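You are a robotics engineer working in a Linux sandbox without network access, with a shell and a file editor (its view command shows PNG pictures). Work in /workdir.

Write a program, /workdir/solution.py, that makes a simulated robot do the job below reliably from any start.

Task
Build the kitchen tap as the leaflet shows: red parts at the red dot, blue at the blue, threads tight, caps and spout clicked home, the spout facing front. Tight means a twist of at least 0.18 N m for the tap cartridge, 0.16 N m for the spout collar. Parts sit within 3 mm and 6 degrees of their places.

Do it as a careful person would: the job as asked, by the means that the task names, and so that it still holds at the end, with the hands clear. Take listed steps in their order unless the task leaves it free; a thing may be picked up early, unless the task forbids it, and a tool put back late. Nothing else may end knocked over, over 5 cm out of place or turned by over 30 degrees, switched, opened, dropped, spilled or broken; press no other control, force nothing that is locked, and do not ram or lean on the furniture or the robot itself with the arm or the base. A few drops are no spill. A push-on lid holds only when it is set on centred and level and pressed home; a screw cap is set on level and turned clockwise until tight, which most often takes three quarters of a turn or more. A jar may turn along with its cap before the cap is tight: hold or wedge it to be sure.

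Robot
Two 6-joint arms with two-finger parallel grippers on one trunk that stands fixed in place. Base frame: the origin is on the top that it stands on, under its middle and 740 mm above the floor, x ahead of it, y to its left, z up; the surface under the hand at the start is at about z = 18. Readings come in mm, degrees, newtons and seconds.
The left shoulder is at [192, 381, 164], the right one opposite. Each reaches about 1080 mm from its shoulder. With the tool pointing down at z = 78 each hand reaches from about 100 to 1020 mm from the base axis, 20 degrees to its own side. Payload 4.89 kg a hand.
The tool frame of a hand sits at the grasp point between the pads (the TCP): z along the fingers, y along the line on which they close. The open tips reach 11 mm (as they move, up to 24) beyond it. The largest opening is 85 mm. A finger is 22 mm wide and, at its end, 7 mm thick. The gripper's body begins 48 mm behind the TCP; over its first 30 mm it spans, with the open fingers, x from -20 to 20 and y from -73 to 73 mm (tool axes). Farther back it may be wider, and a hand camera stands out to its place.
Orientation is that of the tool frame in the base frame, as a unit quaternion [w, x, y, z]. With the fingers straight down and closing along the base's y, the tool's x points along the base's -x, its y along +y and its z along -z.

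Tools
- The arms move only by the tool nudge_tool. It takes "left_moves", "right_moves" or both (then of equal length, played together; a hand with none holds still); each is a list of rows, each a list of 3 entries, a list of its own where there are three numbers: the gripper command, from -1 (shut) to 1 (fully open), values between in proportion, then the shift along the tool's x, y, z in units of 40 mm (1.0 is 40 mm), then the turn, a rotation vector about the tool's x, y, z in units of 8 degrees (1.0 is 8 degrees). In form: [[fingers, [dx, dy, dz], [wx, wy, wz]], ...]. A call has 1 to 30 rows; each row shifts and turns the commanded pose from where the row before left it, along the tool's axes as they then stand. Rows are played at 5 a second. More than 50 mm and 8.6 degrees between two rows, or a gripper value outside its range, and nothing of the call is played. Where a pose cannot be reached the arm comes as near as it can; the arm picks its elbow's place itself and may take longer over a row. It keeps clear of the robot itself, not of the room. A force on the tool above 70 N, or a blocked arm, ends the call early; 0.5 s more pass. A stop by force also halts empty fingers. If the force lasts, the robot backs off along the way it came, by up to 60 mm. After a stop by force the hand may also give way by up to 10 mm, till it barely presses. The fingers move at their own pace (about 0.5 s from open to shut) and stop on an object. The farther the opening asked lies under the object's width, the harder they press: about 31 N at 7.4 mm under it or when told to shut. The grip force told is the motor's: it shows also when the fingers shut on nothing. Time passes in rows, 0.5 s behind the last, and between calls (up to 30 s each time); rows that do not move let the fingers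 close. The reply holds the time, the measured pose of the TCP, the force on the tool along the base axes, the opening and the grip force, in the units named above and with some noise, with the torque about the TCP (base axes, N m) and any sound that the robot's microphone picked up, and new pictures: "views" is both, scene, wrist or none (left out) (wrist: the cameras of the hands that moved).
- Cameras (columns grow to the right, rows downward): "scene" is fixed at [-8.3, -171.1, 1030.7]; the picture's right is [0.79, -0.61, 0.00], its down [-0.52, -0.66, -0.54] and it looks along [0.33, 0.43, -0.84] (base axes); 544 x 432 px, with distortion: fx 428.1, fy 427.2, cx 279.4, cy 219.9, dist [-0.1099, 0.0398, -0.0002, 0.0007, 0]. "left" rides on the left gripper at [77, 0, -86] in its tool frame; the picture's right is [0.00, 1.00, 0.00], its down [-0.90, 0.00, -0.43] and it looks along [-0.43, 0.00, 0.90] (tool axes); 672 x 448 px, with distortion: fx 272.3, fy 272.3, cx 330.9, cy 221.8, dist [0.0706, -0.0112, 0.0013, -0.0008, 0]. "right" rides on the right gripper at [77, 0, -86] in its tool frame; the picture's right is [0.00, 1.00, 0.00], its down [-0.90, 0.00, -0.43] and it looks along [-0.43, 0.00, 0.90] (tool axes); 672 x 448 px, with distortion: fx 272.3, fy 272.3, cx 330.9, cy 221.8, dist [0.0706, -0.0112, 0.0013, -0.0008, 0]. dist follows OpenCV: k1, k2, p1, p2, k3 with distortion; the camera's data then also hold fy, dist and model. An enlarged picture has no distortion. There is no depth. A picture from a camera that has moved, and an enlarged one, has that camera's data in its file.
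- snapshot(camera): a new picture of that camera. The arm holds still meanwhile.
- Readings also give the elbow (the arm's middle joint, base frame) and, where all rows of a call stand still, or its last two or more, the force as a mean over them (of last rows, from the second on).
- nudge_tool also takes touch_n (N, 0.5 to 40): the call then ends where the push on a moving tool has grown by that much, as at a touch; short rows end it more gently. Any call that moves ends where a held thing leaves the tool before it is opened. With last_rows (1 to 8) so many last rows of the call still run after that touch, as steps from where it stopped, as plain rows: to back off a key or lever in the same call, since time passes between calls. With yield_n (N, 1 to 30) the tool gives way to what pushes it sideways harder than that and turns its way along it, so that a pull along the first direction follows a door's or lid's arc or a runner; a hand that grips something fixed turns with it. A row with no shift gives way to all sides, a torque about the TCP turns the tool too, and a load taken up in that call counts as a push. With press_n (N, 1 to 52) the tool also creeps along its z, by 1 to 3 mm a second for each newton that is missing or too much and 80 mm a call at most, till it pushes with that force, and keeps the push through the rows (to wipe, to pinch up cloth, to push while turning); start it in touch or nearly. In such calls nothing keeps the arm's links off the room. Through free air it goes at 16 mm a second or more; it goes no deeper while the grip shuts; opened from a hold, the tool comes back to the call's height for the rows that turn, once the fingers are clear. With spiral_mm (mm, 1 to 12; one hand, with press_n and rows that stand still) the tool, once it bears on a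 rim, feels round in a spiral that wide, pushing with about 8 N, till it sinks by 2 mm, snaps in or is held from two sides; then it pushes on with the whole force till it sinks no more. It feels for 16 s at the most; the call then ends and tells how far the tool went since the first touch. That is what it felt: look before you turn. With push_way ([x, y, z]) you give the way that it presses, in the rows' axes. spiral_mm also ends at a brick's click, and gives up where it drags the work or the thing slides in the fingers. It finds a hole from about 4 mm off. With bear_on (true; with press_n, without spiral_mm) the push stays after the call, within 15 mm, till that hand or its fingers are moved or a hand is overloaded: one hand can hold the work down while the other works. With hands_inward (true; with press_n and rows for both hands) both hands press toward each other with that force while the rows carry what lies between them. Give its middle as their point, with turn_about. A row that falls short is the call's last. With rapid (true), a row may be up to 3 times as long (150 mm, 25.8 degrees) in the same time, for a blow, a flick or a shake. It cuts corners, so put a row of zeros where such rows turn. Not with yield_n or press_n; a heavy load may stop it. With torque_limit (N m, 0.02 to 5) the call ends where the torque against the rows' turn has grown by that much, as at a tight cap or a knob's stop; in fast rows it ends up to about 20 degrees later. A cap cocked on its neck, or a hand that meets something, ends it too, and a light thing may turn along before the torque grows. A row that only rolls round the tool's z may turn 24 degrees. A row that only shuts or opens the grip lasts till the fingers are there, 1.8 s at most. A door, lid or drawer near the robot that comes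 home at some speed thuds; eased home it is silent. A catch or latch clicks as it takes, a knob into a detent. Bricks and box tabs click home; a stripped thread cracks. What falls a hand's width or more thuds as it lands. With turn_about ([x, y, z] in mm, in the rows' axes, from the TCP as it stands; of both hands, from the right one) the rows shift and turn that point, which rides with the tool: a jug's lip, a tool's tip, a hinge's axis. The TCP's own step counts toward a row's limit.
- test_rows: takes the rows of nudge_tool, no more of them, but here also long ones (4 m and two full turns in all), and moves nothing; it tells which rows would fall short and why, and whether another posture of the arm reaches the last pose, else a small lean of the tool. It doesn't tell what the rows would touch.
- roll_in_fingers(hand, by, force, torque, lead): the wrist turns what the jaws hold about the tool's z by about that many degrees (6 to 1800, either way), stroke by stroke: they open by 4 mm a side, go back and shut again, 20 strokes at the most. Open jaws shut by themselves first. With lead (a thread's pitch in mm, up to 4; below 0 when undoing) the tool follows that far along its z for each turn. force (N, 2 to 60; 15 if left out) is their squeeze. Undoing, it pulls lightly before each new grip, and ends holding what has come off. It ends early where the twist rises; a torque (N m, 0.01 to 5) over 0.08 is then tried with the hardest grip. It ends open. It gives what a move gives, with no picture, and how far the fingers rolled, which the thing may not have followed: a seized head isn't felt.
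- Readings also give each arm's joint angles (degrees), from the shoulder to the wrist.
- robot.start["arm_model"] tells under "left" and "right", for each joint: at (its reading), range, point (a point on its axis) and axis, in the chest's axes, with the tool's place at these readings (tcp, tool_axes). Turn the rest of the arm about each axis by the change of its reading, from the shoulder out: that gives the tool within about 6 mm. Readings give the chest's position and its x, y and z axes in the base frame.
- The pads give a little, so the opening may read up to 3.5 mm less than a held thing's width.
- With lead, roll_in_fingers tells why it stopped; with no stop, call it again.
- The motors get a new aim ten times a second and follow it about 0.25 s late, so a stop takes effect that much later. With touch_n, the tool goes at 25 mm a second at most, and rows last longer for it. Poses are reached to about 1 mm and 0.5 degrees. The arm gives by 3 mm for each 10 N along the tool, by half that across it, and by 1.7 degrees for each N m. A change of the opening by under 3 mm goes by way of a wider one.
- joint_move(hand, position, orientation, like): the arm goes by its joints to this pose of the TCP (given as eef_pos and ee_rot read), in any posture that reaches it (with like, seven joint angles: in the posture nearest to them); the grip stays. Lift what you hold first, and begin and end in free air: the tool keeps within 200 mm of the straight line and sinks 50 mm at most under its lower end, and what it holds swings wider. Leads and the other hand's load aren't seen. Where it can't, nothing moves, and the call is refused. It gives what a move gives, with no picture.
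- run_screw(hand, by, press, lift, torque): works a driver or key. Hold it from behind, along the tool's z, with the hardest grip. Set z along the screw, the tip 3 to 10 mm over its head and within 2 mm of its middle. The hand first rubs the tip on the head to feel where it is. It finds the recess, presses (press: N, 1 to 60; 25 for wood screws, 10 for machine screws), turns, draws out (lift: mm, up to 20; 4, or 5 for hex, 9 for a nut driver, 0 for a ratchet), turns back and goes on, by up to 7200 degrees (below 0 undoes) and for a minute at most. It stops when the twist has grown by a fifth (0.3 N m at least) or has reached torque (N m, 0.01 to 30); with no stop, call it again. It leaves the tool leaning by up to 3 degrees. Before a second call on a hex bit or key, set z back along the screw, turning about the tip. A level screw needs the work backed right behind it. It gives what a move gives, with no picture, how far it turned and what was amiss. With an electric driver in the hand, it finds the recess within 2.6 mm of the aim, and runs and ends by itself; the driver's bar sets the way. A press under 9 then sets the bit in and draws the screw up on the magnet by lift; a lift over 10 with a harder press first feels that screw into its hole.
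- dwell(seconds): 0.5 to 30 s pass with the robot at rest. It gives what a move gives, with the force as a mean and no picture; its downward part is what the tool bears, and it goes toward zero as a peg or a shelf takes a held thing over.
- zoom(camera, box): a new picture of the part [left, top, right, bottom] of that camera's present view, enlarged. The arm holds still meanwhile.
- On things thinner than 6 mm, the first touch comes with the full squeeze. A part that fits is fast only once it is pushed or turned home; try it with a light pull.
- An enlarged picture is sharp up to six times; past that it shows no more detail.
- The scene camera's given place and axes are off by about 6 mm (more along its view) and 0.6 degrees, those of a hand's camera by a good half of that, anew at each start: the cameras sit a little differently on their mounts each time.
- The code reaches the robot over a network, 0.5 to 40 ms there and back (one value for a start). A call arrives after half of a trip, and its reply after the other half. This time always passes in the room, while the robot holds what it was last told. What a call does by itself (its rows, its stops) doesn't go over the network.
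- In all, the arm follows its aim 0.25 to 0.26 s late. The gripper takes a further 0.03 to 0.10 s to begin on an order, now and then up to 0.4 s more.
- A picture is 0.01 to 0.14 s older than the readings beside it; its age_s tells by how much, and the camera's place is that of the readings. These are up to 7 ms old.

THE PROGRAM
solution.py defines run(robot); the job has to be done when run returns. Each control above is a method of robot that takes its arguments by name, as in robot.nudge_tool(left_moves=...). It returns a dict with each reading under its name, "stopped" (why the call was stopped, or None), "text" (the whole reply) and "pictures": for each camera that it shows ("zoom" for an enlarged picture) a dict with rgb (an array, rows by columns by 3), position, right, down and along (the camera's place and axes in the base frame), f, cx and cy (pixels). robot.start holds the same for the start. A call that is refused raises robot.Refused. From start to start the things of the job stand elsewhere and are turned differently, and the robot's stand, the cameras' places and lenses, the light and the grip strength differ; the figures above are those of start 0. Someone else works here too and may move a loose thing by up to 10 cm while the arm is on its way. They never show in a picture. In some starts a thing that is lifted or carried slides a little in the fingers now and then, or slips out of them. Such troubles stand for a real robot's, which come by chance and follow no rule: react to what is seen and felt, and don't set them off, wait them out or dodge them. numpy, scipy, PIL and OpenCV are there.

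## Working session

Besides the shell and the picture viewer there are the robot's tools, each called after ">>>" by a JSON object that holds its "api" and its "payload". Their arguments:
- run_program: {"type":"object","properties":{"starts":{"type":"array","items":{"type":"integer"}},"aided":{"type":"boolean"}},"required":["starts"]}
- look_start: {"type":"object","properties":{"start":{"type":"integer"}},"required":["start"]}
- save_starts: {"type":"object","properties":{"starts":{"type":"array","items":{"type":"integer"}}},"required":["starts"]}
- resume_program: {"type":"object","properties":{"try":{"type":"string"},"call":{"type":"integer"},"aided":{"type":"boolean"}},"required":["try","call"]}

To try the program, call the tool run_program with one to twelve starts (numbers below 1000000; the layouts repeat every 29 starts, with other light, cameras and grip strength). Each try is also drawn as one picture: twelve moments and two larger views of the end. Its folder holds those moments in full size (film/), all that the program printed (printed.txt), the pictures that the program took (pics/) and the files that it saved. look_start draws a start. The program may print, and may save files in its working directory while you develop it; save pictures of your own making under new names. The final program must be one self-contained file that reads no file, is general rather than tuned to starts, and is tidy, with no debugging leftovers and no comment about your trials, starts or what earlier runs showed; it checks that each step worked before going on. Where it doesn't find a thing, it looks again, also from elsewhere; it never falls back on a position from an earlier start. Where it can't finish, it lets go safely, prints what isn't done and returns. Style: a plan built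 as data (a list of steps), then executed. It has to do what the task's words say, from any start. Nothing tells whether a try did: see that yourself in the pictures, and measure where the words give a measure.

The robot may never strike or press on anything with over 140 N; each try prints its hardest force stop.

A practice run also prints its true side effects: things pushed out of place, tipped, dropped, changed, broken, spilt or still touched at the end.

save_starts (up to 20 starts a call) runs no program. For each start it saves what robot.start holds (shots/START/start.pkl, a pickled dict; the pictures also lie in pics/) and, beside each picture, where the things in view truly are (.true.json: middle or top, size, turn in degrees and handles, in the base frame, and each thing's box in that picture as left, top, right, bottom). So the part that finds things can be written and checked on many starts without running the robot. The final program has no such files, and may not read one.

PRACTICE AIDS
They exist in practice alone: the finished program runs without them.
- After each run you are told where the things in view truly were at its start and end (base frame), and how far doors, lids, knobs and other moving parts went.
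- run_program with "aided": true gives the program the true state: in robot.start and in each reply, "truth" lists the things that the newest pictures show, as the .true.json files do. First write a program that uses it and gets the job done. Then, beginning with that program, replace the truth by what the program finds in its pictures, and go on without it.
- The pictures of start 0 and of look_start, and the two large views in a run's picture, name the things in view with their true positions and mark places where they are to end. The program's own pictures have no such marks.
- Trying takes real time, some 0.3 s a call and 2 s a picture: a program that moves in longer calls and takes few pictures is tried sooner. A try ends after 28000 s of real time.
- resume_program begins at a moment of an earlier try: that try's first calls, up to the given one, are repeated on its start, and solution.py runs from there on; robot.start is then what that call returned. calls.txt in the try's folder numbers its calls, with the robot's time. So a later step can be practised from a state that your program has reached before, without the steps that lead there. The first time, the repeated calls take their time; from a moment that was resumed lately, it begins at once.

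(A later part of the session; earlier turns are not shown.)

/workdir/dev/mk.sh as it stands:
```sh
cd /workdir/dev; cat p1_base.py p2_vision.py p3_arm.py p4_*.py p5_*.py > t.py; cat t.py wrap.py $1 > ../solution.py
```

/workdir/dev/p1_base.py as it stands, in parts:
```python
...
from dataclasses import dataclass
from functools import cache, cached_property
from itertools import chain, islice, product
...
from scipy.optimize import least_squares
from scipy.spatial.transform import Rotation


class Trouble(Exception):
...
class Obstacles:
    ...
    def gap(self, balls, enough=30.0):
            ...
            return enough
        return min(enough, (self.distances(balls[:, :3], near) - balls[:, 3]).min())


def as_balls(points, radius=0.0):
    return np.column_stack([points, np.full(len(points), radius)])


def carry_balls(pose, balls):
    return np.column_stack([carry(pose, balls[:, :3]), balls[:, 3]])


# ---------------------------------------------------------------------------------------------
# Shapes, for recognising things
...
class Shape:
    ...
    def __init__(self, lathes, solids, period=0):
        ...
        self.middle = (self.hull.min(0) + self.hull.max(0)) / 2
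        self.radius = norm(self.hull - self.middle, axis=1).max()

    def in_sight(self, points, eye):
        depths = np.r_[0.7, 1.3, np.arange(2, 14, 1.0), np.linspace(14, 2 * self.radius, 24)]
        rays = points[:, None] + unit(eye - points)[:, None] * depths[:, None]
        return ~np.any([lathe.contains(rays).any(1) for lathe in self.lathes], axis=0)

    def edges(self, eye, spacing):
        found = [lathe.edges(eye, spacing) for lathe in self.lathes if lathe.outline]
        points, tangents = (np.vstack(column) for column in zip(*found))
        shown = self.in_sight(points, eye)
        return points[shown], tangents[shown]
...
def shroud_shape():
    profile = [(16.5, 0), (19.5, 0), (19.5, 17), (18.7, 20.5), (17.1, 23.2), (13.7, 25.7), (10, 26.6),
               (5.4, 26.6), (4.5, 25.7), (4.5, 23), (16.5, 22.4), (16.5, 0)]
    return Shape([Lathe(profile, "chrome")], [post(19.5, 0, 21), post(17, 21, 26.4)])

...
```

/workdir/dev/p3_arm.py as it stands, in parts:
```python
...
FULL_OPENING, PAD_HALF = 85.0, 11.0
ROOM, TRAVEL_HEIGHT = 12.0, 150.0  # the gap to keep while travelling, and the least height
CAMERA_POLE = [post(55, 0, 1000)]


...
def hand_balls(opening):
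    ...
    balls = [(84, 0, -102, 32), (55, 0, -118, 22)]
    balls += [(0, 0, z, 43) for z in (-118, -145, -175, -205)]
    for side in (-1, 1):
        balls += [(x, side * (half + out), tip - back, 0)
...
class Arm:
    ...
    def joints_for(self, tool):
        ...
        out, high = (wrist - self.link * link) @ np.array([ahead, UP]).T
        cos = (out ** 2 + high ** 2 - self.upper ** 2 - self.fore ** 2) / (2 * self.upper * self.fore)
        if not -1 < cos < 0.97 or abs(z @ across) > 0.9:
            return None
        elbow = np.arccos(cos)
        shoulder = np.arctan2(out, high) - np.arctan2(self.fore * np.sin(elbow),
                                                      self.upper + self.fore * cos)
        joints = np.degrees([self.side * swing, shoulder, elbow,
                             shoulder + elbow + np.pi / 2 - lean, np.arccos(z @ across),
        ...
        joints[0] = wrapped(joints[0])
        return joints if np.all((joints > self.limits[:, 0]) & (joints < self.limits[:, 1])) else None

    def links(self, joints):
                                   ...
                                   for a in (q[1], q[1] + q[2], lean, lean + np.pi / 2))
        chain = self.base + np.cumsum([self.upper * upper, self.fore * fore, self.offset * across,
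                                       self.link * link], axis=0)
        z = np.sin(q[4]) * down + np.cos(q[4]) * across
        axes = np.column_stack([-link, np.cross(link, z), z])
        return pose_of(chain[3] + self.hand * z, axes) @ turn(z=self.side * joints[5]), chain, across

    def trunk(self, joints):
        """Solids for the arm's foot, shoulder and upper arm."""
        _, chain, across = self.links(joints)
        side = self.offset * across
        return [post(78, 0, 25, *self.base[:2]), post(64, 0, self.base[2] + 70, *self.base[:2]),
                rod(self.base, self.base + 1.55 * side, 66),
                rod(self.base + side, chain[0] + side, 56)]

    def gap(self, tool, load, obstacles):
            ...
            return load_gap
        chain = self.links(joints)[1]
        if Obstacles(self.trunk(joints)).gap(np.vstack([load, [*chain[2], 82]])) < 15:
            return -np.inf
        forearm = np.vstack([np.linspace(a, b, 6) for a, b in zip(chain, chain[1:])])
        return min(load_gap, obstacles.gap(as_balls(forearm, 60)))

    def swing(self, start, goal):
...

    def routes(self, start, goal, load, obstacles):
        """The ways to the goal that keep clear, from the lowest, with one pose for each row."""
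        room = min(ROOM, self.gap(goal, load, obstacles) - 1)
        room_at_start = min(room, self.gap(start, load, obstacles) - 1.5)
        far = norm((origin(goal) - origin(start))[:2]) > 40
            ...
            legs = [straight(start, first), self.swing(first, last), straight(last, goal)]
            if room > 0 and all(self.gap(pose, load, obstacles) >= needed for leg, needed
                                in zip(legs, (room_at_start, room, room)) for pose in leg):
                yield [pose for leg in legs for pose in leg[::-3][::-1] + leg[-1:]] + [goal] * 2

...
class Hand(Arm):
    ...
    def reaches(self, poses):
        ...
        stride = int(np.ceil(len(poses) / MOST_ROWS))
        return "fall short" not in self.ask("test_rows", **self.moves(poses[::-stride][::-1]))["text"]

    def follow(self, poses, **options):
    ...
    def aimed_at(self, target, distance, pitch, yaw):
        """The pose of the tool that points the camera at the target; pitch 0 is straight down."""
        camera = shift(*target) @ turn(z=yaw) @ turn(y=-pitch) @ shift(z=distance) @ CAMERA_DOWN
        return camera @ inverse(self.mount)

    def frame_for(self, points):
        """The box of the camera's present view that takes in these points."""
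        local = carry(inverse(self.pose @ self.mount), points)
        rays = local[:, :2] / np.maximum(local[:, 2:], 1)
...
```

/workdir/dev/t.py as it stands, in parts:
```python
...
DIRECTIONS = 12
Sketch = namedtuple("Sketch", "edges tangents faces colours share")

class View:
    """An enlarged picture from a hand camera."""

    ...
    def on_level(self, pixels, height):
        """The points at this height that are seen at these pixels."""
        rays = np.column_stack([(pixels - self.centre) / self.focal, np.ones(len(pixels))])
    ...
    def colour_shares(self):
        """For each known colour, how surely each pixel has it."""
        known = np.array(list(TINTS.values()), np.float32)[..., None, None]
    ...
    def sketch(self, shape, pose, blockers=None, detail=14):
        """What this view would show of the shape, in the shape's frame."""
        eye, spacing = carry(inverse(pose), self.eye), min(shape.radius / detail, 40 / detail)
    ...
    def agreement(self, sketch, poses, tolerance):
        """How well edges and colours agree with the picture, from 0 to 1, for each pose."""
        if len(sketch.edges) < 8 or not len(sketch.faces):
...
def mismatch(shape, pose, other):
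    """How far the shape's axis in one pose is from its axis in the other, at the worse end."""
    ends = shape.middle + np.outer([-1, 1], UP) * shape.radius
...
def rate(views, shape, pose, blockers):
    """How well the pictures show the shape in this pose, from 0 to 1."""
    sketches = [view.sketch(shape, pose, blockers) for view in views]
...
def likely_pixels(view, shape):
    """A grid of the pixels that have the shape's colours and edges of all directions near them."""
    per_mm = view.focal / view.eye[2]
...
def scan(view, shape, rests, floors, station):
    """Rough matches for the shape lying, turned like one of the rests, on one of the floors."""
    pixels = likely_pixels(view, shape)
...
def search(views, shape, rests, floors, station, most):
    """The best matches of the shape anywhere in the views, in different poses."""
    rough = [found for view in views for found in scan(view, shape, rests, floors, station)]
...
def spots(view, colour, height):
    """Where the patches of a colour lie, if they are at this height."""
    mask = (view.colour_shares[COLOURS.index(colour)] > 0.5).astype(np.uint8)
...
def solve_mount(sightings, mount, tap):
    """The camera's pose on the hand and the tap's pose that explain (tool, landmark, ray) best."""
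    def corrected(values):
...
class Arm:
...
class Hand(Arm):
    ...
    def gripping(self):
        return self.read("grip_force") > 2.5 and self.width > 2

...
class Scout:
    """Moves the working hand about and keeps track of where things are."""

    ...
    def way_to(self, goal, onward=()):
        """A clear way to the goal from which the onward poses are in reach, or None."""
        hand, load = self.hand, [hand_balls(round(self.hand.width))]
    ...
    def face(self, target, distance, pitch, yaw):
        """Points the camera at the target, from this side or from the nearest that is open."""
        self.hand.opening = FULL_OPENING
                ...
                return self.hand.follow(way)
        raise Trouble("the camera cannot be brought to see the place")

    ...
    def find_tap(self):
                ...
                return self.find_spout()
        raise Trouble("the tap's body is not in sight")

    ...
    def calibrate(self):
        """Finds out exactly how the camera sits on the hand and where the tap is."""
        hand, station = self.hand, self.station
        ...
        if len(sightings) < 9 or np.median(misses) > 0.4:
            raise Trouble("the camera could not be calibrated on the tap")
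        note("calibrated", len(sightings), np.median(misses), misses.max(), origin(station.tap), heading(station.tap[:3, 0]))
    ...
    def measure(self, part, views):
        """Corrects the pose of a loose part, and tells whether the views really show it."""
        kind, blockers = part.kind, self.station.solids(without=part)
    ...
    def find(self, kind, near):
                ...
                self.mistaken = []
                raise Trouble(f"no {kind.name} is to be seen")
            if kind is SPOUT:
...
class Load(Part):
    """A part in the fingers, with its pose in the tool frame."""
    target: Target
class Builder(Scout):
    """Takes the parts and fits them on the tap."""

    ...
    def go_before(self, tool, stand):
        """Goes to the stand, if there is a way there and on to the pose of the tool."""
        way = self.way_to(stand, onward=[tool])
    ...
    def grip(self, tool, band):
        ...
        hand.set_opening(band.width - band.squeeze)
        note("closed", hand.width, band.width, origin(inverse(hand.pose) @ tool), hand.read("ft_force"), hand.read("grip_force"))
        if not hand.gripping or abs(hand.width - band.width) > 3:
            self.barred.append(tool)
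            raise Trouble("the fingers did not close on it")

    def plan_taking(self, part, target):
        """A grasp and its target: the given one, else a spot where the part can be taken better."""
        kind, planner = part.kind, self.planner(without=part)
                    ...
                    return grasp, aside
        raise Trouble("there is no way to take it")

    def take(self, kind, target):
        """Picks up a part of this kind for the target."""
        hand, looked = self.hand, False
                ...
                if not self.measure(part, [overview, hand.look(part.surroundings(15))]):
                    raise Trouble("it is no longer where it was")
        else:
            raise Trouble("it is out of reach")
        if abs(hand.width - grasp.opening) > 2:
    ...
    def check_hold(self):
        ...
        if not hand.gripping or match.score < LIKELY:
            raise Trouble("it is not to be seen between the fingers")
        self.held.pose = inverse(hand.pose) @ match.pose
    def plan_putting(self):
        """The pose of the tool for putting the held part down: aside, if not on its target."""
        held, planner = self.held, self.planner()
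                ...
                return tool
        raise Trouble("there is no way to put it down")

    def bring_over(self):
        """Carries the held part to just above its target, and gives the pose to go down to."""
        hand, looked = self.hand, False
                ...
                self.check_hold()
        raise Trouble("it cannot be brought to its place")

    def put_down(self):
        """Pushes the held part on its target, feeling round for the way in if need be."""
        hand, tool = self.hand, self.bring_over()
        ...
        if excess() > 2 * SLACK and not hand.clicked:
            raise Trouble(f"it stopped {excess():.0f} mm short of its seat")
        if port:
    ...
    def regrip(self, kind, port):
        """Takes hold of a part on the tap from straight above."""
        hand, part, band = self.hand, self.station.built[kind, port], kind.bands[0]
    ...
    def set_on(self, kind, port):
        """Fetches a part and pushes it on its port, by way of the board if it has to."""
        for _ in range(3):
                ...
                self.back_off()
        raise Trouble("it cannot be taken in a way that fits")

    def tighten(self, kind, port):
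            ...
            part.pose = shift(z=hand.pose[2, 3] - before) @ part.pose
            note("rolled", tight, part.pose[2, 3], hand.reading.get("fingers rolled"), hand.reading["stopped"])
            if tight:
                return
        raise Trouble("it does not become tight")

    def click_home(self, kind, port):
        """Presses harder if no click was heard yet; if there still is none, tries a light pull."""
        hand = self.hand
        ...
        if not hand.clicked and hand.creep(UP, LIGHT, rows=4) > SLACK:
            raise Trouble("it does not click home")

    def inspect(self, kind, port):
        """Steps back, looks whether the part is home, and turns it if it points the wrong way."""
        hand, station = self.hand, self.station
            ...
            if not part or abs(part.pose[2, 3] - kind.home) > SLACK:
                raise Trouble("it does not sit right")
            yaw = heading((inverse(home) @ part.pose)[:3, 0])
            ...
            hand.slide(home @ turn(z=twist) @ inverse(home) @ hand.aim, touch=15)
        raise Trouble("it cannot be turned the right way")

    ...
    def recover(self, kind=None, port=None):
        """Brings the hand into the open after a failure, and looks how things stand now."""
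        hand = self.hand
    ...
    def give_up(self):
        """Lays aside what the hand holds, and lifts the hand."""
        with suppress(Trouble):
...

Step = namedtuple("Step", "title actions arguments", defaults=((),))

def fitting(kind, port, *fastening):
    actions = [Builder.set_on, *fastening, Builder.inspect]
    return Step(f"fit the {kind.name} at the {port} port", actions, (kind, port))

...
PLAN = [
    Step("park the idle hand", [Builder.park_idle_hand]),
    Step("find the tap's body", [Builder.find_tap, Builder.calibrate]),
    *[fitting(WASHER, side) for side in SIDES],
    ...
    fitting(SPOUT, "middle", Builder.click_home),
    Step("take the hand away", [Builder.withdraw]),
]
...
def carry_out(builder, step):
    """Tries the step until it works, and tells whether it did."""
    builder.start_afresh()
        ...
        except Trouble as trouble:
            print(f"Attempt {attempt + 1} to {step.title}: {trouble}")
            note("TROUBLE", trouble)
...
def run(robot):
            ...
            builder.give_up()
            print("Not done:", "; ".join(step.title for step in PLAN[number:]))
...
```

```bash
cd /workdir/dev; cat > p2_vision.py <<'E'


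# ---------------------------------------------------------------------------------------------
# Finding shapes in pictures
# ---------------------------------------------------------------------------------------------

DIRECTIONS, STEPS_PER_PIXEL = 12, 4

Sketch = namedtuple("Sketch", "edges tangents faces colours share")
Match = namedtuple("Match", "score pose floor", defaults=[None])


def colour_shares(rgb):
    """For each known colour, how surely each pixel has it."""
    red, green, blue = np.log(np.moveaxis(rgb, 2, 0) + 8)
    misfits = [(red - green - r) ** 2 + (blue - green - b) ** 2 for r, b in TINTS.values()]
    return softmax(np.array(misfits) / -0.012, axis=0)


def edge_distances(rgb):
    """By direction, row and column: the steps to the nearest faint and the nearest strong edge."""
    levels = 500 * np.log(rgb + 80)
    across, down = (cv2.Sobel(levels, -1, *order).astype(np.int16) for order in ((1, 0), (0, 1)))
    faint = max(20, 2.2 * np.percentile(np.hypot(across, down).max(2), 35))
    distances = np.empty((DIRECTIONS, *rgb.shape[:2], 2), np.uint8)
    for strength, limit in enumerate((faint, 75)):
        edges = np.nonzero(cv2.Canny(across, down, limit, 1.7 * limit, L2gradient=True))
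        runs = down[edges] - 1j * across[edges]
        direction = np.angle((runs ** 2).sum(1)) / (2 * np.pi) * DIRECTIONS
        for k in range(DIRECTIONS):
            blank = np.ones(rgb.shape[:2], np.uint8)
            blank[edges] = np.abs(wrapped(direction - k, DIRECTIONS)) > 1.2
            steps = STEPS_PER_PIXEL * cv2.distanceTransform(blank, cv2.DIST_L2, 5)
            distances[k, ..., strength] = steps.round().clip(0, 255)
    return distances


class View:
    """An enlarged picture from a hand camera."""

    def __init__(self, picture, tool, mount, arm_solids):
        rgb = cv2.GaussianBlur(picture["rgb"].astype(np.float32), (0, 0), 1.0)
        self.colour_shares, self.edge_distances = colour_shares(rgb), edge_distances(rgb)
        self.size = np.array(rgb.shape[1::-1])
        self.focal, self.centre = picture["f"], np.array([picture["cx"], picture["cy"]]) - 0.5
        self.tool, self.camera, self.arm_solids = tool, tool @ mount, arm_solids
        self.eye = origin(self.camera)

    def project(self, points):
        local = (points - self.eye) @ self.camera[:3, :3]
        return local[..., :2] / np.maximum(local[..., 2:], 1) * self.focal + self.centre

    def on_level(self, pixels, height):
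        """The points at this height that are seen at these pixels."""
        rays = np.column_stack([(pixels - self.centre) / self.focal, np.ones(len(pixels))])
        rays = rays @ self.camera[:3, :3].T
        return self.eye + rays * (height - self.eye[2]) / rays[:, 2:]

    def frames(self, points):
        pixels = self.project(points)
        return np.all((pixels > 0) & (pixels < self.size - 1), axis=-1)

    def sample(self, layers, which, pixels):
        columns, rows = np.moveaxis(np.clip(pixels + 0.5, 0, self.size - 1).astype(int), -1, 0)
        return layers[which, rows, columns]

    def sketch(self, shape, pose, blockers=None, detail=14):
        """What this view would show of the shape, in the shape's frame."""
        eye, spacing = carry(inverse(pose), self.eye), min(shape.radius, 40) / detail
        edges, tangents = shape.edges(eye, spacing)
        faces, colours = shape.faces(eye, 2.5 * spacing)
        points = carry(pose, np.vstack([edges, faces]))
        shown = np.ones(len(points), bool)
        if blockers is not None:
            hidden = Obstacles(blockers + self.arm_solids).hide(points, self.eye)
            shown = self.frames(points) & ~hidden
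        on_edge, on_face = np.split(shown, [len(edges)])
        return Sketch(edges[on_edge], tangents[on_edge], faces[on_face], colours[on_face],
                      on_edge.mean())

    def agreement(self, sketch, poses, tolerance):
        """How well edges and colours agree with the picture, from 0 to 1, for each pose."""
        if len(sketch.edges) < 8 or not len(sketch.faces):
            return np.zeros((2, len(poses)))
        edges, ahead, faces = (
            self.project(points @ poses[:, :3, :3].swapaxes(1, 2) + poses[:, None, :3, 3])
            for points in (sketch.edges, sketch.edges + sketch.tangents, sketch.faces))
        runs = ahead - edges
        direction = np.round(np.arctan2(runs[..., 1], runs[..., 0]) / np.pi * DIRECTIONS)
        misses = self.sample(self.edge_distances, direction.astype(int) % DIRECTIONS, edges)
        reach = max(1.2, tolerance * self.focal / norm(origin(poses[0]) - self.eye))
        return np.array([(1 / (1 + (misses / (STEPS_PER_PIXEL * reach)) ** 2)).mean((1, 2)),
                         self.sample(self.colour_shares, sketch.colours, faces).mean(1)])

    def likeness(self, shape, poses, blockers=None):
        """Rough scores for poses of the shape that differ by short shifts only."""
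        sketch = self.sketch(shape, poses.mean(0), blockers, detail=8)
        edges, colours = self.agreement(sketch, poses, shape.leeway)
        return edges * np.minimum(1, 0.3 + colours)


def ranked(matches):
    return sorted(matches, key=lambda match: -match.score)


def mismatch(shape, pose, other):
    """How far the shape's axis in one pose is from its axis in the other, at the worse end."""
    ends = shape.middle + np.outer([-1, 1], UP) * shape.radius
    return norm(carry(pose, ends) - carry(other, ends), axis=1).max()


def distinct(shape, matches, apart):
    """The matches from the best on, without those that are much like a better one."""
    given = []
    for match in ranked(matches):
        if all(mismatch(shape, match.pose, other) > apart for other in given):
            given.append(match.pose)
            yield match


def shifted(pose, offsets):
    poses = np.tile(pose, (len(offsets), 1, 1))
    poses[:, :3, 3] += offsets
    return poses


def rate(views, shape, pose, blockers):
    """How well the pictures show the shape in this pose, from 0 to 1."""
    sketches = [view.sketch(shape, pose, blockers) for view in views]
    edges, colours = sum(sketch.share * view.agreement(sketch, pose[None], 0.6)[:, 0]
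                         for view, sketch in zip(views, sketches))
    seen = max(0.3, sum(sketch.share for sketch in sketches))
    return edges / seen * min(1, 0.3 + 2 * colours / seen)


def fit(views, shape, pose, spread, blockers, floor=None, frame=None, rounds=20):
    """The best match near a pose, resting on the floor if there is one.

    The pose may be off by the spread: three shifts along the frame's axes, three turns about them.
    """
    frame = pose_of(carry(pose, shape.middle)) if frame is None else frame

    def varied(changes):
        turns = np.tile(np.eye(4), (len(changes), 1, 1))
        turns[:, :3, :3] = Rotation.from_rotvec(changes[:, 3:], degrees=True).as_matrix()
        poses = frame @ turns @ inverse(frame) @ pose
        if floor is not None:
            poses[:, 2, 3] = floor - (poses[:, 2, :3] @ shape.hull.T).min(1)
        poses[:, :3, 3] += changes[:, :3] @ frame[:3, :3].T
        return poses

    random = np.random.default_rng(0)
    best, scatter = np.zeros((1, 6)), np.diag(spread)
    for k, tolerance in enumerate(np.geomspace(0.6 * max(*spread[:3], 1), 0.15, rounds)):
        if k % 3 == 0:
            sketches = [view.sketch(shape, varied(best)[0], blockers) for view in views]
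        changes = best + random.normal(size=(120, len(scatter))) @ scatter
        poses, weights = varied(changes), np.array([1, min(0.6, tolerance / 4)])
        scores = sum(sketch.share * weights @ view.agreement(sketch, poses, tolerance)
                     for view, sketch in zip(views, sketches))
        scores -= 0.003 * ((changes / np.maximum(spread, 1e-6)) ** 2).sum(1)
        leaders = changes[np.argsort(-scores)[:14]]
        best, scatter = leaders.mean(0, keepdims=True), (leaders - best) / np.sqrt(len(leaders))
    found = varied(best)[0]
    return Match(rate(views, shape, found, blockers), found, floor)


def fit_any(views, shape, guesses, scatter, blockers):
    """The best match near any of many guesses, whose places may be off by the scatter."""
    offsets, rough = np.random.default_rng(0).normal(size=(250, 3)) * scatter, []
    for poses in (shifted(guess, offsets) for guess in guesses):
        scores = sum(view.likeness(shape, poses, blockers) for view in views)
        rough.append(Match(scores.max(), poses[scores.argmax()].copy()))
    return ranked(fit(views, shape, match.pose, shape.spread, blockers)
                  for match in islice(distinct(shape, rough, shape.leeway), 6))[0]


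def likely_pixels(view, shape):
    """A grid of the pixels that have the shape's colours and edges of all directions near them."""
    per_mm = view.focal / view.eye[2]
    stride, reach = max(1, round(1.1 * shape.leeway * per_mm)), shape.radius * per_mm
    likely = view.edge_distances[:, ::stride, ::stride, 0].max(0) < 1.1 * STEPS_PER_PIXEL * reach
    for colour in shape.colours:
        share = view.colour_shares[colour, ::stride, ::stride]
        likely &= cv2.GaussianBlur(share, (0, 0), reach / stride / 2.5) > 0.1 / len(shape.colours)
    return np.argwhere(likely)[:, ::-1] * stride


def scan(view, shape, rests, floors, station):
    """Rough matches for the shape lying, turned like one of the rests, on one of the floors."""
    pixels = likely_pixels(view, shape)

    @cache
    def tiles(floor, height):
        places = view.on_level(pixels, height)
        places = places[station.may_rest(places, floor)]
        return [places[np.all(places // 70 == tile, axis=1)]
                for tile in np.unique(places // 70, axis=0)]

    for rest, floor in product(rests, floors):
        pose = shape.set_down(rest, floor)
        middle = carry(pose, shape.middle)
        for places in tiles(floor, round(middle[2], 1)):
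            poses = shifted(pose, places - middle)
            scores = view.likeness(shape, poses)
            for k in np.argsort(-scores)[:40]:
                if scores[k] > 0.3:
                    yield Match(scores[k], poses[k].copy(), floor)


def search(views, shape, rests, floors, station, most):
    """The best matches of the shape anywhere in the views, in different poses."""
    rough = [match for view in views for match in scan(view, shape, rests, floors, station)]
    taken, matches = Obstacles(station.solids(fixtures=UPRIGHTS + DECK)), []
    for _, pose, floor in islice(distinct(shape, rough, shape.radius / 2), 12 * most):
        if len(matches) < most and taken.gap(as_balls(carry(pose, shape.hull))) > -3 * shape.leeway:
            seen_in = [view for view in views if view.frames(carry(pose, shape.middle))]
            sway = abs(pose[2, 2]) < 0.999
            spread = shape.spread * [1, 1, 0, 0.6 * sway, 0.6 * sway, 0.6]
            matches.append(fit(seen_in or views, shape, pose, spread, station.solids(), floor,
                               rounds=12))
    return ranked(matches)


def spots(view, colour, height):
    """Where the patches of a colour lie, if they are at this height."""
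    mask = (view.colour_shares[COLOURS.index(colour)] > 0.5).astype(np.uint8)
    _, _, stats, centres = cv2.connectedComponentsWithStats(mask)
    places = view.on_level(centres[1:], height)
    areas = stats[1:, cv2.CC_STAT_AREA] * ((view.eye[2] - height) / view.focal) ** 2
    return places[(areas > 150) & (areas < 2500)]


def spot_tap(view):
    """Rough poses of the tap, from its two dots and the brass thread behind them."""
    for red, blue, thread in product(spots(view, "red", DOT_TOP), spots(view, "blue", DOT_TOP),
                                     spots(view, "brass", THREAD_TOP - 5)):
        between = shift(*(red + blue) / 2) @ turn(z=heading(red - blue) - 90)
        tap = between @ shift(DOT_OFFSET, 0, -DOT_TOP)
        misfit = abs(norm(red - blue) - 2 * PORT_OFFSET) + norm((thread - origin(tap))[:2])
        if misfit < 18:
            yield Match(-misfit, tap)


def solve_mount(sightings, mount, tap):
    """The camera's pose on the hand and the tap's pose that explain (tool, landmark, ray) best."""
    def corrected(values):
        return (mount @ shift(*values[:3]) @ turn(*values[3:6]),
                tap @ shift(*values[6:9]) @ turn(z=values[9]))

    def misses(values):
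        new_mount, new_tap = corrected(values)
        seen = [(carry(inverse(tool @ new_mount) @ new_tap, place), ray)
                for tool, place, ray in sightings]
        return np.array([point[:2] - ray * point[2] for point, ray in seen])

    likely = np.array([6, 6, 6, 0.6, 0.6, 0.6, 30, 30, 2, 5])
    values = least_squares(lambda v: np.r_[misses(v).ravel() / 0.15, v / likely], np.zeros(10),
                           loss="soft_l1").x
    return *corrected(values), norm(misses(values), axis=1)
E
python3 - <<'E'
import re
def sub(f,*pairs):
    s=open(f).read()
    for a,b in zip(pairs[::2],pairs[1::2]):
        assert s.count(a)==1,(f,a,s.count(a)); s=s.replace(a,b)
    open(f,'w').write(s)
open('ed.py','w').write('''def sub(f,*pairs):
    s=open('/workdir/dev/'+f).read()
    for a,b in zip(pairs[::2],pairs[1::2]):
        assert s.count(a)==1,(f,a,s.count(a)); s=s.replace(a,b)
    open('/workdir/dev/'+f,'w').write(s)
''')
sub('p1_base.py',
'from functools import cache, cached_property','from functools import cache',
'from scipy.spatial.transform import Rotation\n','from scipy.spatial.transform import Rotation\nfrom scipy.special import softmax\n',
'''        return min(enough, (self.distances(balls[:, :3], near) - balls[:, 3]).min())
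''','''        return min(enough, (self.distances(balls[:, :3], near) - balls[:, 3]).min())

    def hide(self, points, eye):
        """Which of these points have a solid between them and the eye."""
        middle = points.mean(0)
        depths = np.geomspace(1, norm(eye - middle), 60)
        line = middle + np.outer(depths, unit(eye - middle))
        near = self.distances(line) < norm(points - middle, axis=1).max()
        rays = points[:, None] + unit(eye - points)[:, None] * depths[near.any(0), None]
        inside = (self.distances(rays.reshape(-1, 3), near.any(1)) < -0.8).any(0)
        return inside.reshape(rays.shape[:2]).any(1)
''',
'''        self.radius = norm(self.hull - self.middle, axis=1).max()
''','''        self.radius = norm(self.hull - self.middle, axis=1).max()
        self.leeway = max(2.0, self.radius / 30)  # how far off the edges of a rough match may be
        self.spread = np.repeat([1.25 * self.leeway, min(10, 500 / self.radius)], 3)

    def set_down(self, pose, floor):
        return shift(z=floor - carry(pose, self.hull)[:, 2].min()) @ pose

    def centred(self, place, axes):
        """The pose with these axes that has the shape's middle at the place."""
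        return pose_of(place, axes) @ shift(*-self.middle)
''',
'''    profile = [(16.5, 0), (19.5, 0), (19.5, 17), (18.7, 20.5), (17.1, 23.2), (13.7, 25.7), (10, 26.6),
               (5.4, 26.6),''','''    profile = [(16.5, 0), (19.5, 0), (19.5, 17), (18.7, 20.5), (17.1, 23.2), (13.7, 25.7),
               (10, 26.6), (5.4, 26.6),''')
sub('p3_arm.py',
'''    balls += [(0, 0, z, 43) for z in (-118, -145, -175, -205)]
''','''    balls += [(0, 0, z, 46) for z in (-118, -145, -175, -205)]
    balls += [(*point, 10) for point in (36, -86) @ half_planes(36, 14)]
''',
'''        """Solids for the arm's foot, shoulder and upper arm."""
        _, chain, across = self.links(joints)
''','''        """Solids for the arm's foot, shoulder and upper arm."""
        _, (elbow, *_), across = self.links(joints)
''',
'rod(self.base + side, chain[0] + side, 56)','rod(self.base + side, elbow + side, 56)',
'''        chain = self.base + np.cumsum([self.upper * upper, self.fore * fore, self.offset * across,
                                       self.link * link], axis=0)
''','''        places = self.base + np.cumsum([self.upper * upper, self.fore * fore, self.offset * across,
                                        self.link * link], axis=0)
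''',
'''        axes = np.column_stack([-link, np.cross(link, z), z])
        return pose_of(chain[3] + self.hand * z, axes) @ turn(z=self.side * joints[5]), chain, across
''','''        flange = pose_of(places[3] + self.hand * z, np.column_stack([-link, np.cross(link, z), z]))
        return flange @ turn(z=self.side * joints[5]), places, across
''',
'''        chain = self.links(joints)[1]
        if Obstacles(self.trunk(joints)).gap(np.vstack([load, [*chain[2], 82]])) < 15:
            return -np.inf
        forearm = np.vstack([np.linspace(a, b, 6) for a, b in zip(chain, chain[1:])])
        return min(load_gap, obstacles.gap(as_balls(forearm, 60)))
''','''        _, places, across = self.links(joints)
        own_gap = Obstacles(self.trunk(joints)).gap(np.vstack([load, [*places[2], 82]])) - OWN_ROOM
        side = self.offset * across
        limbs = [(self.base, self.base + 1.15 * side, 75), (self.base + side, places[0] + side, 60),
                 *((a, b, 60) for a, b in zip(places, places[1:]))]
        balls = np.vstack([as_balls(np.linspace(a, b, 9), radius) for a, b, radius in limbs])
        return min(load_gap, own_gap, obstacles.gap(balls))
''',
'''ROOM, TRAVEL_HEIGHT = 12.0, 150.0  # the gap to keep while travelling, and the least height
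''','''ROOM, TRAVEL_HEIGHT = 12.0, 150.0  # the gap to keep while travelling, and the least height
OWN_ROOM = 17.0  # the gap that the robot keeps between its hand and its arm
''',
'''        cos = (out ** 2 + high ** 2 - self.upper ** 2 - self.fore ** 2) / (2 * self.upper * self.fore)
''','''        upper, fore = self.upper, self.fore
        cos = (out ** 2 + high ** 2 - upper ** 2 - fore ** 2) / (2 * upper * fore)
''',
'''        shoulder = np.arctan2(out, high) - np.arctan2(self.fore * np.sin(elbow),
                                                      self.upper + self.fore * cos)
''','''        shoulder = np.arctan2(out, high) - np.arctan2(fore * np.sin(elbow), upper + fore * cos)
''',
'''        return joints if np.all((joints > self.limits[:, 0]) & (joints < self.limits[:, 1])) else None
''','''        return joints if np.all(joints == joints.clip(*self.limits.T)) else None
''',
'''    def routes(self, start, goal, load, obstacles):
        """The ways to the goal that keep clear, from the lowest, with one pose for each row."""
        room = min(ROOM, self.gap(goal, load, obstacles) - 1)
''','''    def routes(self, start, goal, load, obstacles, least_room):
        """The ways to the goal that keep clear, from the lowest, with one pose for each row."""
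        room = min(ROOM, self.gap(goal, load, obstacles) - 1)
        if room < least_room:
            return
''',
'''            if room > 0 and all(self.gap(pose, load, obstacles) >= needed for leg, needed
                                in zip(legs, (room_at_start, room, room)) for pose in leg):
''','''            if all(self.gap(pose, load, obstacles) >= needed
                   for leg, needed in zip(legs, (room_at_start, room, room)) for pose in leg):
''',
'''        return "fall short" not in self.ask("test_rows", **self.moves(poses[::-stride][::-1]))["text"]
''','''        reply = self.ask("test_rows", **self.moves(poses[::-stride][::-1]))
        return "fall short" not in reply["text"]

    def travel(self, goal):
        """A measure of how far the joints have to turn for the tool to get to the goal."""
        joints = self.joints_for(goal)
        return np.inf if joints is None else abs(joints - self.joints) @ [2, 1, 1, 1, 1, 0.3]
''',
'''        camera = shift(*target) @ turn(z=yaw) @ turn(y=-pitch) @ shift(z=distance) @ CAMERA_DOWN
        return camera @ inverse(self.mount)
''','''        camera = shift(*target) @ turn(z=yaw) @ turn(y=-pitch) @ shift(z=distance) @ CAMERA_DOWN
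        return camera @ inverse(self.mount)

    def eye_at(self, tool):
        return origin(tool @ self.mount)
''')
E
grep -n "rolled\|examine" ../runs/017_start3/log.txt | head -30 | cut -c1-170
```

```text
31:74 137 p19 examine washer [0.91,0.91] [0.44,0.78,-0.11] [-0.16,-0.23,-5.31]
41:102 186 p24 examine washer [0.9,0.9] [0.53,-0.47,-0.24] [-0.13,-0.86,-8.21]
54:136 293 p27 rolled False 84.72 1060.00 None
55:137 345 p27 rolled True 82.92 431.00 the twist at the wrist rose to the torque asked for
56:144 355 p29 examine red cartridge [0.83,0.83,0.83] [0.86,0.16,-1.13] [0.4,-0.35,-11.82]
67:170 450 p32 rolled False 84.38 1040.00 None
68:171 492 p32 rolled True 82.18 388.00 the twist at the wrist rose to the torque asked for
69:178 500 p34 examine blue cartridge [0.83,0.82,0.63] [0.73,-0.3,-0.86] [-0.11,-0.71,4.49]
79:206 540 p39 examine shroud [0.75,0.75,0.34,0.33,0.34,0.32,0.2,0.38] [0.16,-0.04,-0.45] [-0.01,-0.2,-5.32]
89:234 583 p44 examine shroud [0.77,0.76,0.73,0.27,0.24,0.27,0.33,0.26] [0.85,-0.09,-0.27] [0.18,-1.61,1.26]
99:262 623 p49 examine handle [0.79,0.78,0.76,0.48,0.23] [-0.03,0.14,0.33] [0.2,0.35,0.03]
109:290 666 p54 examine handle [0.8,0.8,0.7,0.53,0.34] [-0.02,-0.76,0.22] [-0.22,0.34,0.39]
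120:318 707 p59 examine red cap [0.94,0.93,0.93] [-0.28,-0.23,0.25] [-0.25,1.19,-0.04]
131:346 751 p64 examine blue cap [0.94,0.94,0.94] [-0.06,-0.09,0.09] [0.16,0.92,1.55]
142:372 848 p67 rolled False 97.68 1110.00 None
143:373 882 p67 rolled True 95.98 301.00 the twist at the wrist rose to the torque asked for
144:380 893 p69 examine collar [0.89,0.85,0.88] [0.27,-0.23,-0.36] [0.01,-0.4,-1.71]
155:409 943 p74 examine spout [0.68,0.49,0.45,0.37,0.3] [-0.87,-0.1,-0.4] [-0.1,0.47,0.84]
```

```bash
cd /workdir/dev; cat > p4_parts.py <<'E'


# ---------------------------------------------------------------------------------------------
# The parts, and what is known of the work station
# ---------------------------------------------------------------------------------------------

ALL_ROUND, CROSSWISE, DIAGONAL = range(0, 360, 15), range(0, 360, 90), range(45, 360, 90)

Thread = namedtuple("Thread", "pitch torque")


def tilted(tilts, step=30, rolls=(0,)):
    """Turns that tilt z by these angles towards all sides, about a step apart."""
    return [turn(z=yaw) @ turn(y=tilt) @ turn(z=roll) for tilt in tilts for roll in rolls
            for yaw in np.linspace(0, 360, 2 + int(359 / step * np.sin(np.radians(tilt))))[:-1]]


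UPRIGHT, TOPPLED = tilted([0]), tilted([40, 140, 180], 45) + tilted([90], 20)


@dataclass(frozen=True, eq=False)
class Band:
    """A stretch of a part, between two heights, on which the pads may close."""
    width: float
    low: float
    high: float
    tips: float = None  # how low the finger tips may be; without it the band is not for fitting
    yaws: range = ALL_ROUND  # how the hand may be turned about the part
    lean: float = 100  # how far it may lean from the part's axis
    x: float = 0  # the band's distance from the part's axis
    squeeze: float = 8  # how much narrower than the band the fingers are asked to close
    graze: float = 0  # how much closer than usual the tips may come to what is under the part


@dataclass(frozen=True, eq=False)
class Kind:
    """A kind of part. Its heights on the tap: just clear of it, pushed on, and fully home."""
    name: str
    shape: Shape
    bands: list
    entry: float
    seat: float
    home: float
    rests: list  # how it usually lies
    odd_rests: list  # how else it may lie after a fall
    aside: tuple = (0, 90)  # the tilts with which it may be laid aside
    yaws: range = ALL_ROUND  # how it may be turned on the tap
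    ledge: float = PORT_TOP  # the height at which the finger tips would meet the tap
    push: float = 6
    thread: Thread = None
    sure: float = 0.66  # how well it has to match from close by


def cartridge_kind(colour):
    bands = [Band(23, 35, 42, tips=34), Band(8, 52, 62, tips=44.5), Band(30, 20, 22, lean=170)]
    return Kind(f"{colour} cartridge", cartridge_shape(colour), bands, entry=103, seat=90.4,
                home=82.5, rests=tilted([0, 77, 100], 12), odd_rests=tilted([30, 55, 125]),
                aside=(0, 77, 100), thread=Thread(pitch=2, torque=0.26), sure=0.55)


def cap_kind(colour):
    bands = [Band(20.5, 5, 12, tips=3.5), Band(20.5, 3, 12, lean=170)]
    return Kind(f"{colour} cap", cap_shape(colour), bands, entry=159, seat=146.3, home=146.3,
                rests=UPRIGHT, odd_rests=TOPPLED, ledge=144, push=14)


WASHER = Kind("washer", washer_shape(),
              [Band(31.6, 0.5, 2.5, tips=-2.5, squeeze=5),
               Band(31.6, 1, 3, tips=-0.7, lean=0, squeeze=3.5, graze=2.5)],
              entry=104.1, seat=100, home=100, rests=UPRIGHT, odd_rests=tilted([35, 70]),
              aside=(0,), push=3)
SHROUD = Kind("shroud", shroud_shape(), [Band(39, 8, 17, tips=6.5), Band(39, 4, 14, lean=170)],
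              entry=159, seat=104, home=104, rests=UPRIGHT, odd_rests=TOPPLED)
HANDLE = Kind("handle", handle_shape(),
              [Band(58, 6, 12, tips=3.5, yaws=CROSSWISE),
               Band(33, 6, 12, tips=3.5, yaws=DIAGONAL, lean=10),
               Band(58, 6, 12, yaws=CROSSWISE, lean=170)],
              entry=159, seat=129.5, home=129.5, rests=tilted([0], rolls=range(0, 90, 10)),
              odd_rests=tilted([35, 70], 45, rolls=(0, 45)), aside=(0, 70), yaws=DIAGONAL)
COLLAR = Kind("collar", collar_shape(), [Band(41.5, 9, 17, tips=7.5), Band(41.5, 4, 14, lean=170)],
              entry=108, seat=100.3, home=94.3, rests=UPRIGHT, odd_rests=TOPPLED,
              thread=Thread(pitch=1.5, torque=0.24))
SPOUT = Kind("spout", spout_shape(),
             [Band(21, 140, 160, tips=136, yaws=[0], x=6), Band(21, 100, 120, tips=99, yaws=[90, 270])],
             entry=146, seat=112, home=112, rests=[], odd_rests=tilted([90], 8, rolls=(90, 270)),
             yaws=[180], push=16, sure=0.52)
CARTRIDGE = {colour: cartridge_kind(colour) for colour in ("red", "blue")}
CAP = {colour: cap_kind(colour) for colour in ("red", "blue")}
PORTS = {"red": PORT_OFFSET, "blue": -PORT_OFFSET, "middle": 0.0}

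# A kind comes before those that could be mistaken for a piece of it.
SEARCH_ORDER = [*CARTRIDGE.values(), COLLAR, HANDLE, WASHER, SHROUD, *CAP.values()]


@dataclass(eq=False)
class Part:
    kind: Kind
    pose: np.ndarray

    @property
    def middle(self):
        return carry(self.pose, self.kind.shape.middle)

    @property
    def hull(self):
        return carry(self.pose, self.kind.shape.hull)

    @property
    def bottom(self):
        return self.hull[:, 2].min()

    @property
    def solids(self):
        return placed(self.pose, self.kind.shape.solids)

    def surroundings(self, margin):
        """The corners of a space round the part."""
        return self.middle + np.vstack([np.eye(3), -np.eye(3)]) * (self.kind.shape.radius + margin)


def resting(kind, pose, floor):
    """The pose set down on the floor, if there is one; a slight tilt is taken for none."""
    shape, axis = kind.shape, pose[:3, 2]
    if kind is WASHER and axis[2] < 0:  # it is the same from both sides
        axis = -axis
    tilt = angle_between(axis, UP)
    if tilt < 3:
        axes = turn(z=heading(pose[:3, 0]) if shape.period else 0)
    else:
        axes = pose if shape.period else turn(z=heading(axis)) @ turn(y=tilt)
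    pose = shape.centred(carry(pose, shape.middle), axes)
    return pose if floor is None else shape.set_down(pose, floor)


# Where a part is to be put: the poses that will do, the length of the way down to them, the height
# at which the finger tips would be stopped, and the port, if it is on the tap.
Target = namedtuple("Target", "seats rise ledge port", defaults=(0, BOARD_TOP, None))


class Station:
    """Where the tap stands, which parts lie loose, and which are on the tap."""

    def __init__(self, tap):
        self.tap, self.loose, self.built = tap, [], {}

    def on_port(self, port, height):
        return self.tap @ shift(0, PORTS[port], height)

    def target(self, kind, port):
        seats = [self.on_port(port, kind.seat) @ turn(z=yaw) for yaw in kind.yaws]
        return Target(seats, kind.entry - kind.seat, kind.ledge, port)

    def in_holder(self, yaw):
        """The pose of the spout that stands in its holder, where it leans towards its outlet."""
        return shift(*carry(self.tap, SPOUT_HOLDER)) @ turn(z=yaw) @ turn(y=2.3)

    def loose_of(self, kind):
        return [part for part in self.loose if part.kind is kind]

    def forget(self, *kinds):
        self.loose = [part for part in self.loose if part.kind not in kinds]

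    def solids(self, without=None, fixtures=FIXTURES):
        parts = [part for part in [*self.loose, *self.built.values()] if part is not without]
        return sum((part.solids for part in parts), placed(self.tap, fixtures) + CAMERA_POLE)

    def may_rest(self, places, floor):
        """At which of these places the middle of a part could be that lies on this floor."""
        x, y, _ = carry(inverse(self.tap), places).T
        over_floor = places * [1, 1, 0] + (floor + 2) * UP
        borne = abs(Obstacles(placed(self.tap, SUPPORTS)).distances(over_floor).min(0) - 2) < 1.5
        free = Obstacles(self.solids(fixtures=UPRIGHTS)).distances(places).min(0) > 4
        return borne & free & (abs(y) < 480) & (x > -400) & (x < 260)

    def free_spots(self, count):
        """The places on the board that have the most room round them."""
        grid = product(range(-100, 101, 20), range(-200, 201, 20), [BOARD_TOP])
        places = carry(self.tap, list(grid))
        things = Obstacles(self.solids(fixtures=UPRIGHTS + BLOCK + PEGS))
        room = things.distances(places + 20 * UP).min(0)
        for _ in range(count):
            spot = places[np.argmax(room)]
            room = np.minimum(room, norm(places - spot, axis=1) / 3)
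            yield spot

    def asides(self, part):
        """Targets at which the part could be laid aside."""
        kind = part.kind
        if kind is SPOUT:
            yield Target([self.in_holder(yaw) for yaw in range(-120, -30, 20)], PLUG_LENGTH)
            return
        for tilt, spot, yaw in product(kind.aside, self.free_spots(3), range(180, 540, 60)):
            if abs(tilt - tilt_of(part.pose)) < 115 and (tilt or yaw == 180):
                pose = kind.shape.centred(spot, turn(z=yaw) @ turn(y=tilt))
                yield Target([kind.shape.set_down(pose @ turn(z=roll), BOARD_TOP)
                              for roll in ALL_ROUND])


# ---------------------------------------------------------------------------------------------
# Planning how to take a part and how to set it down
# ---------------------------------------------------------------------------------------------

HOVER = 80.0  # how far the hand stands back from a part to look at it
LEAST_GAP, GOOD_GAP = 1.2, 6.0
RELEASE_PLAY = 9.0  # how much the fingers open to let go

Hold = namedtuple("Hold", "cost band tool")
Grasp = namedtuple("Grasp", "cost band tool opening")
Placing = namedtuple("Placing", "cost tool")


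def cheapest(*choices):
    return min(choices, key=lambda choice: choice.cost)


def tip_poses(band, lean):
    """Where the middle of the finger tips could be, in the part's frame, with the hand leaning."""
    leaning, side = turn(y=lean) @ DOWN, -1 if lean < 0 else 1
    if band.tips is None:
        return [shift(z=(band.low + band.high) / 2) @ leaning @ shift(x, 0, depth)
                for x in (0, -4, 4) for depth in (4, 7)]
    return [shift(side * overhang, 0, band.tips) @ leaning @ shift(side * PAD_HALF)
            for overhang in (11, 9, 7, 5, 3, 1, -0.5, -2, -3.5, -5, -7)]


def holds(band, leans):
    """Poses of the tool in the part's frame in which the pads cover the band well."""
    line = np.linspace((0, 0, band.low), (0, 0, band.high), 7)
    for tips in chain(*(tip_poses(band, lean) for lean in leans if abs(lean) <= band.lean)):
        x, _, z = carry(inverse(tips), line).T
        cover = np.clip(np.minimum(PAD_HALF - abs(x), -z) / 4, 0, 1).mean()
        if cover > 0.6:
            yield Hold(25 * (1 - cover) + abs(x.mean()) / 2 + 100 / band.width, band,
                       shift(band.x) @ tips @ shift(z=-tip_reach(band.width)))


def lean_cost(tool):
    lean = np.degrees(np.arccos(np.clip(-tool[2, 2], -1, 1)))
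    return lean / 10 + (lean / 15) ** 2


class Planner:
    """Weighs poses of the hand among the solids round it; barred poses have been found wanting."""

    def __init__(self, hand, solids, barred):
        self.hand, self.obstacles, self.barred = hand, Obstacles(solids), barred

    def strain(self, tool):
        """A cost that favours an upright hand, an unturned wrist and the hand's present turn."""
        joints = self.hand.joints_for(tool)
        if joints is None or any(alike(tool, pose, 15) for pose in self.barred):
            return np.inf
        return lean_cost(tool) + abs(joints[5]) / 60 + 2 * (not alike(tool, self.hand.aim, 200))

    def crowding(self, stations):
        """A cost that grows as the hand, in these (pose, opening), comes closer to things."""
        least = GOOD_GAP
        for tool, opening in stations:
            least = min(least, self.hand.gap(tool, hand_balls(opening), self.obstacles))
            if least < LEAST_GAP:
                return np.inf
        return (GOOD_GAP - least) ** 2 / 2 + GOOD_GAP - least

    def placing(self, target, held, width):
        """The best pose of the tool that brings the held part down on the target."""
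        tips = list(product((-PAD_HALF, PAD_HALF), (-width / 2, width / 2), [tip_reach(width)]))
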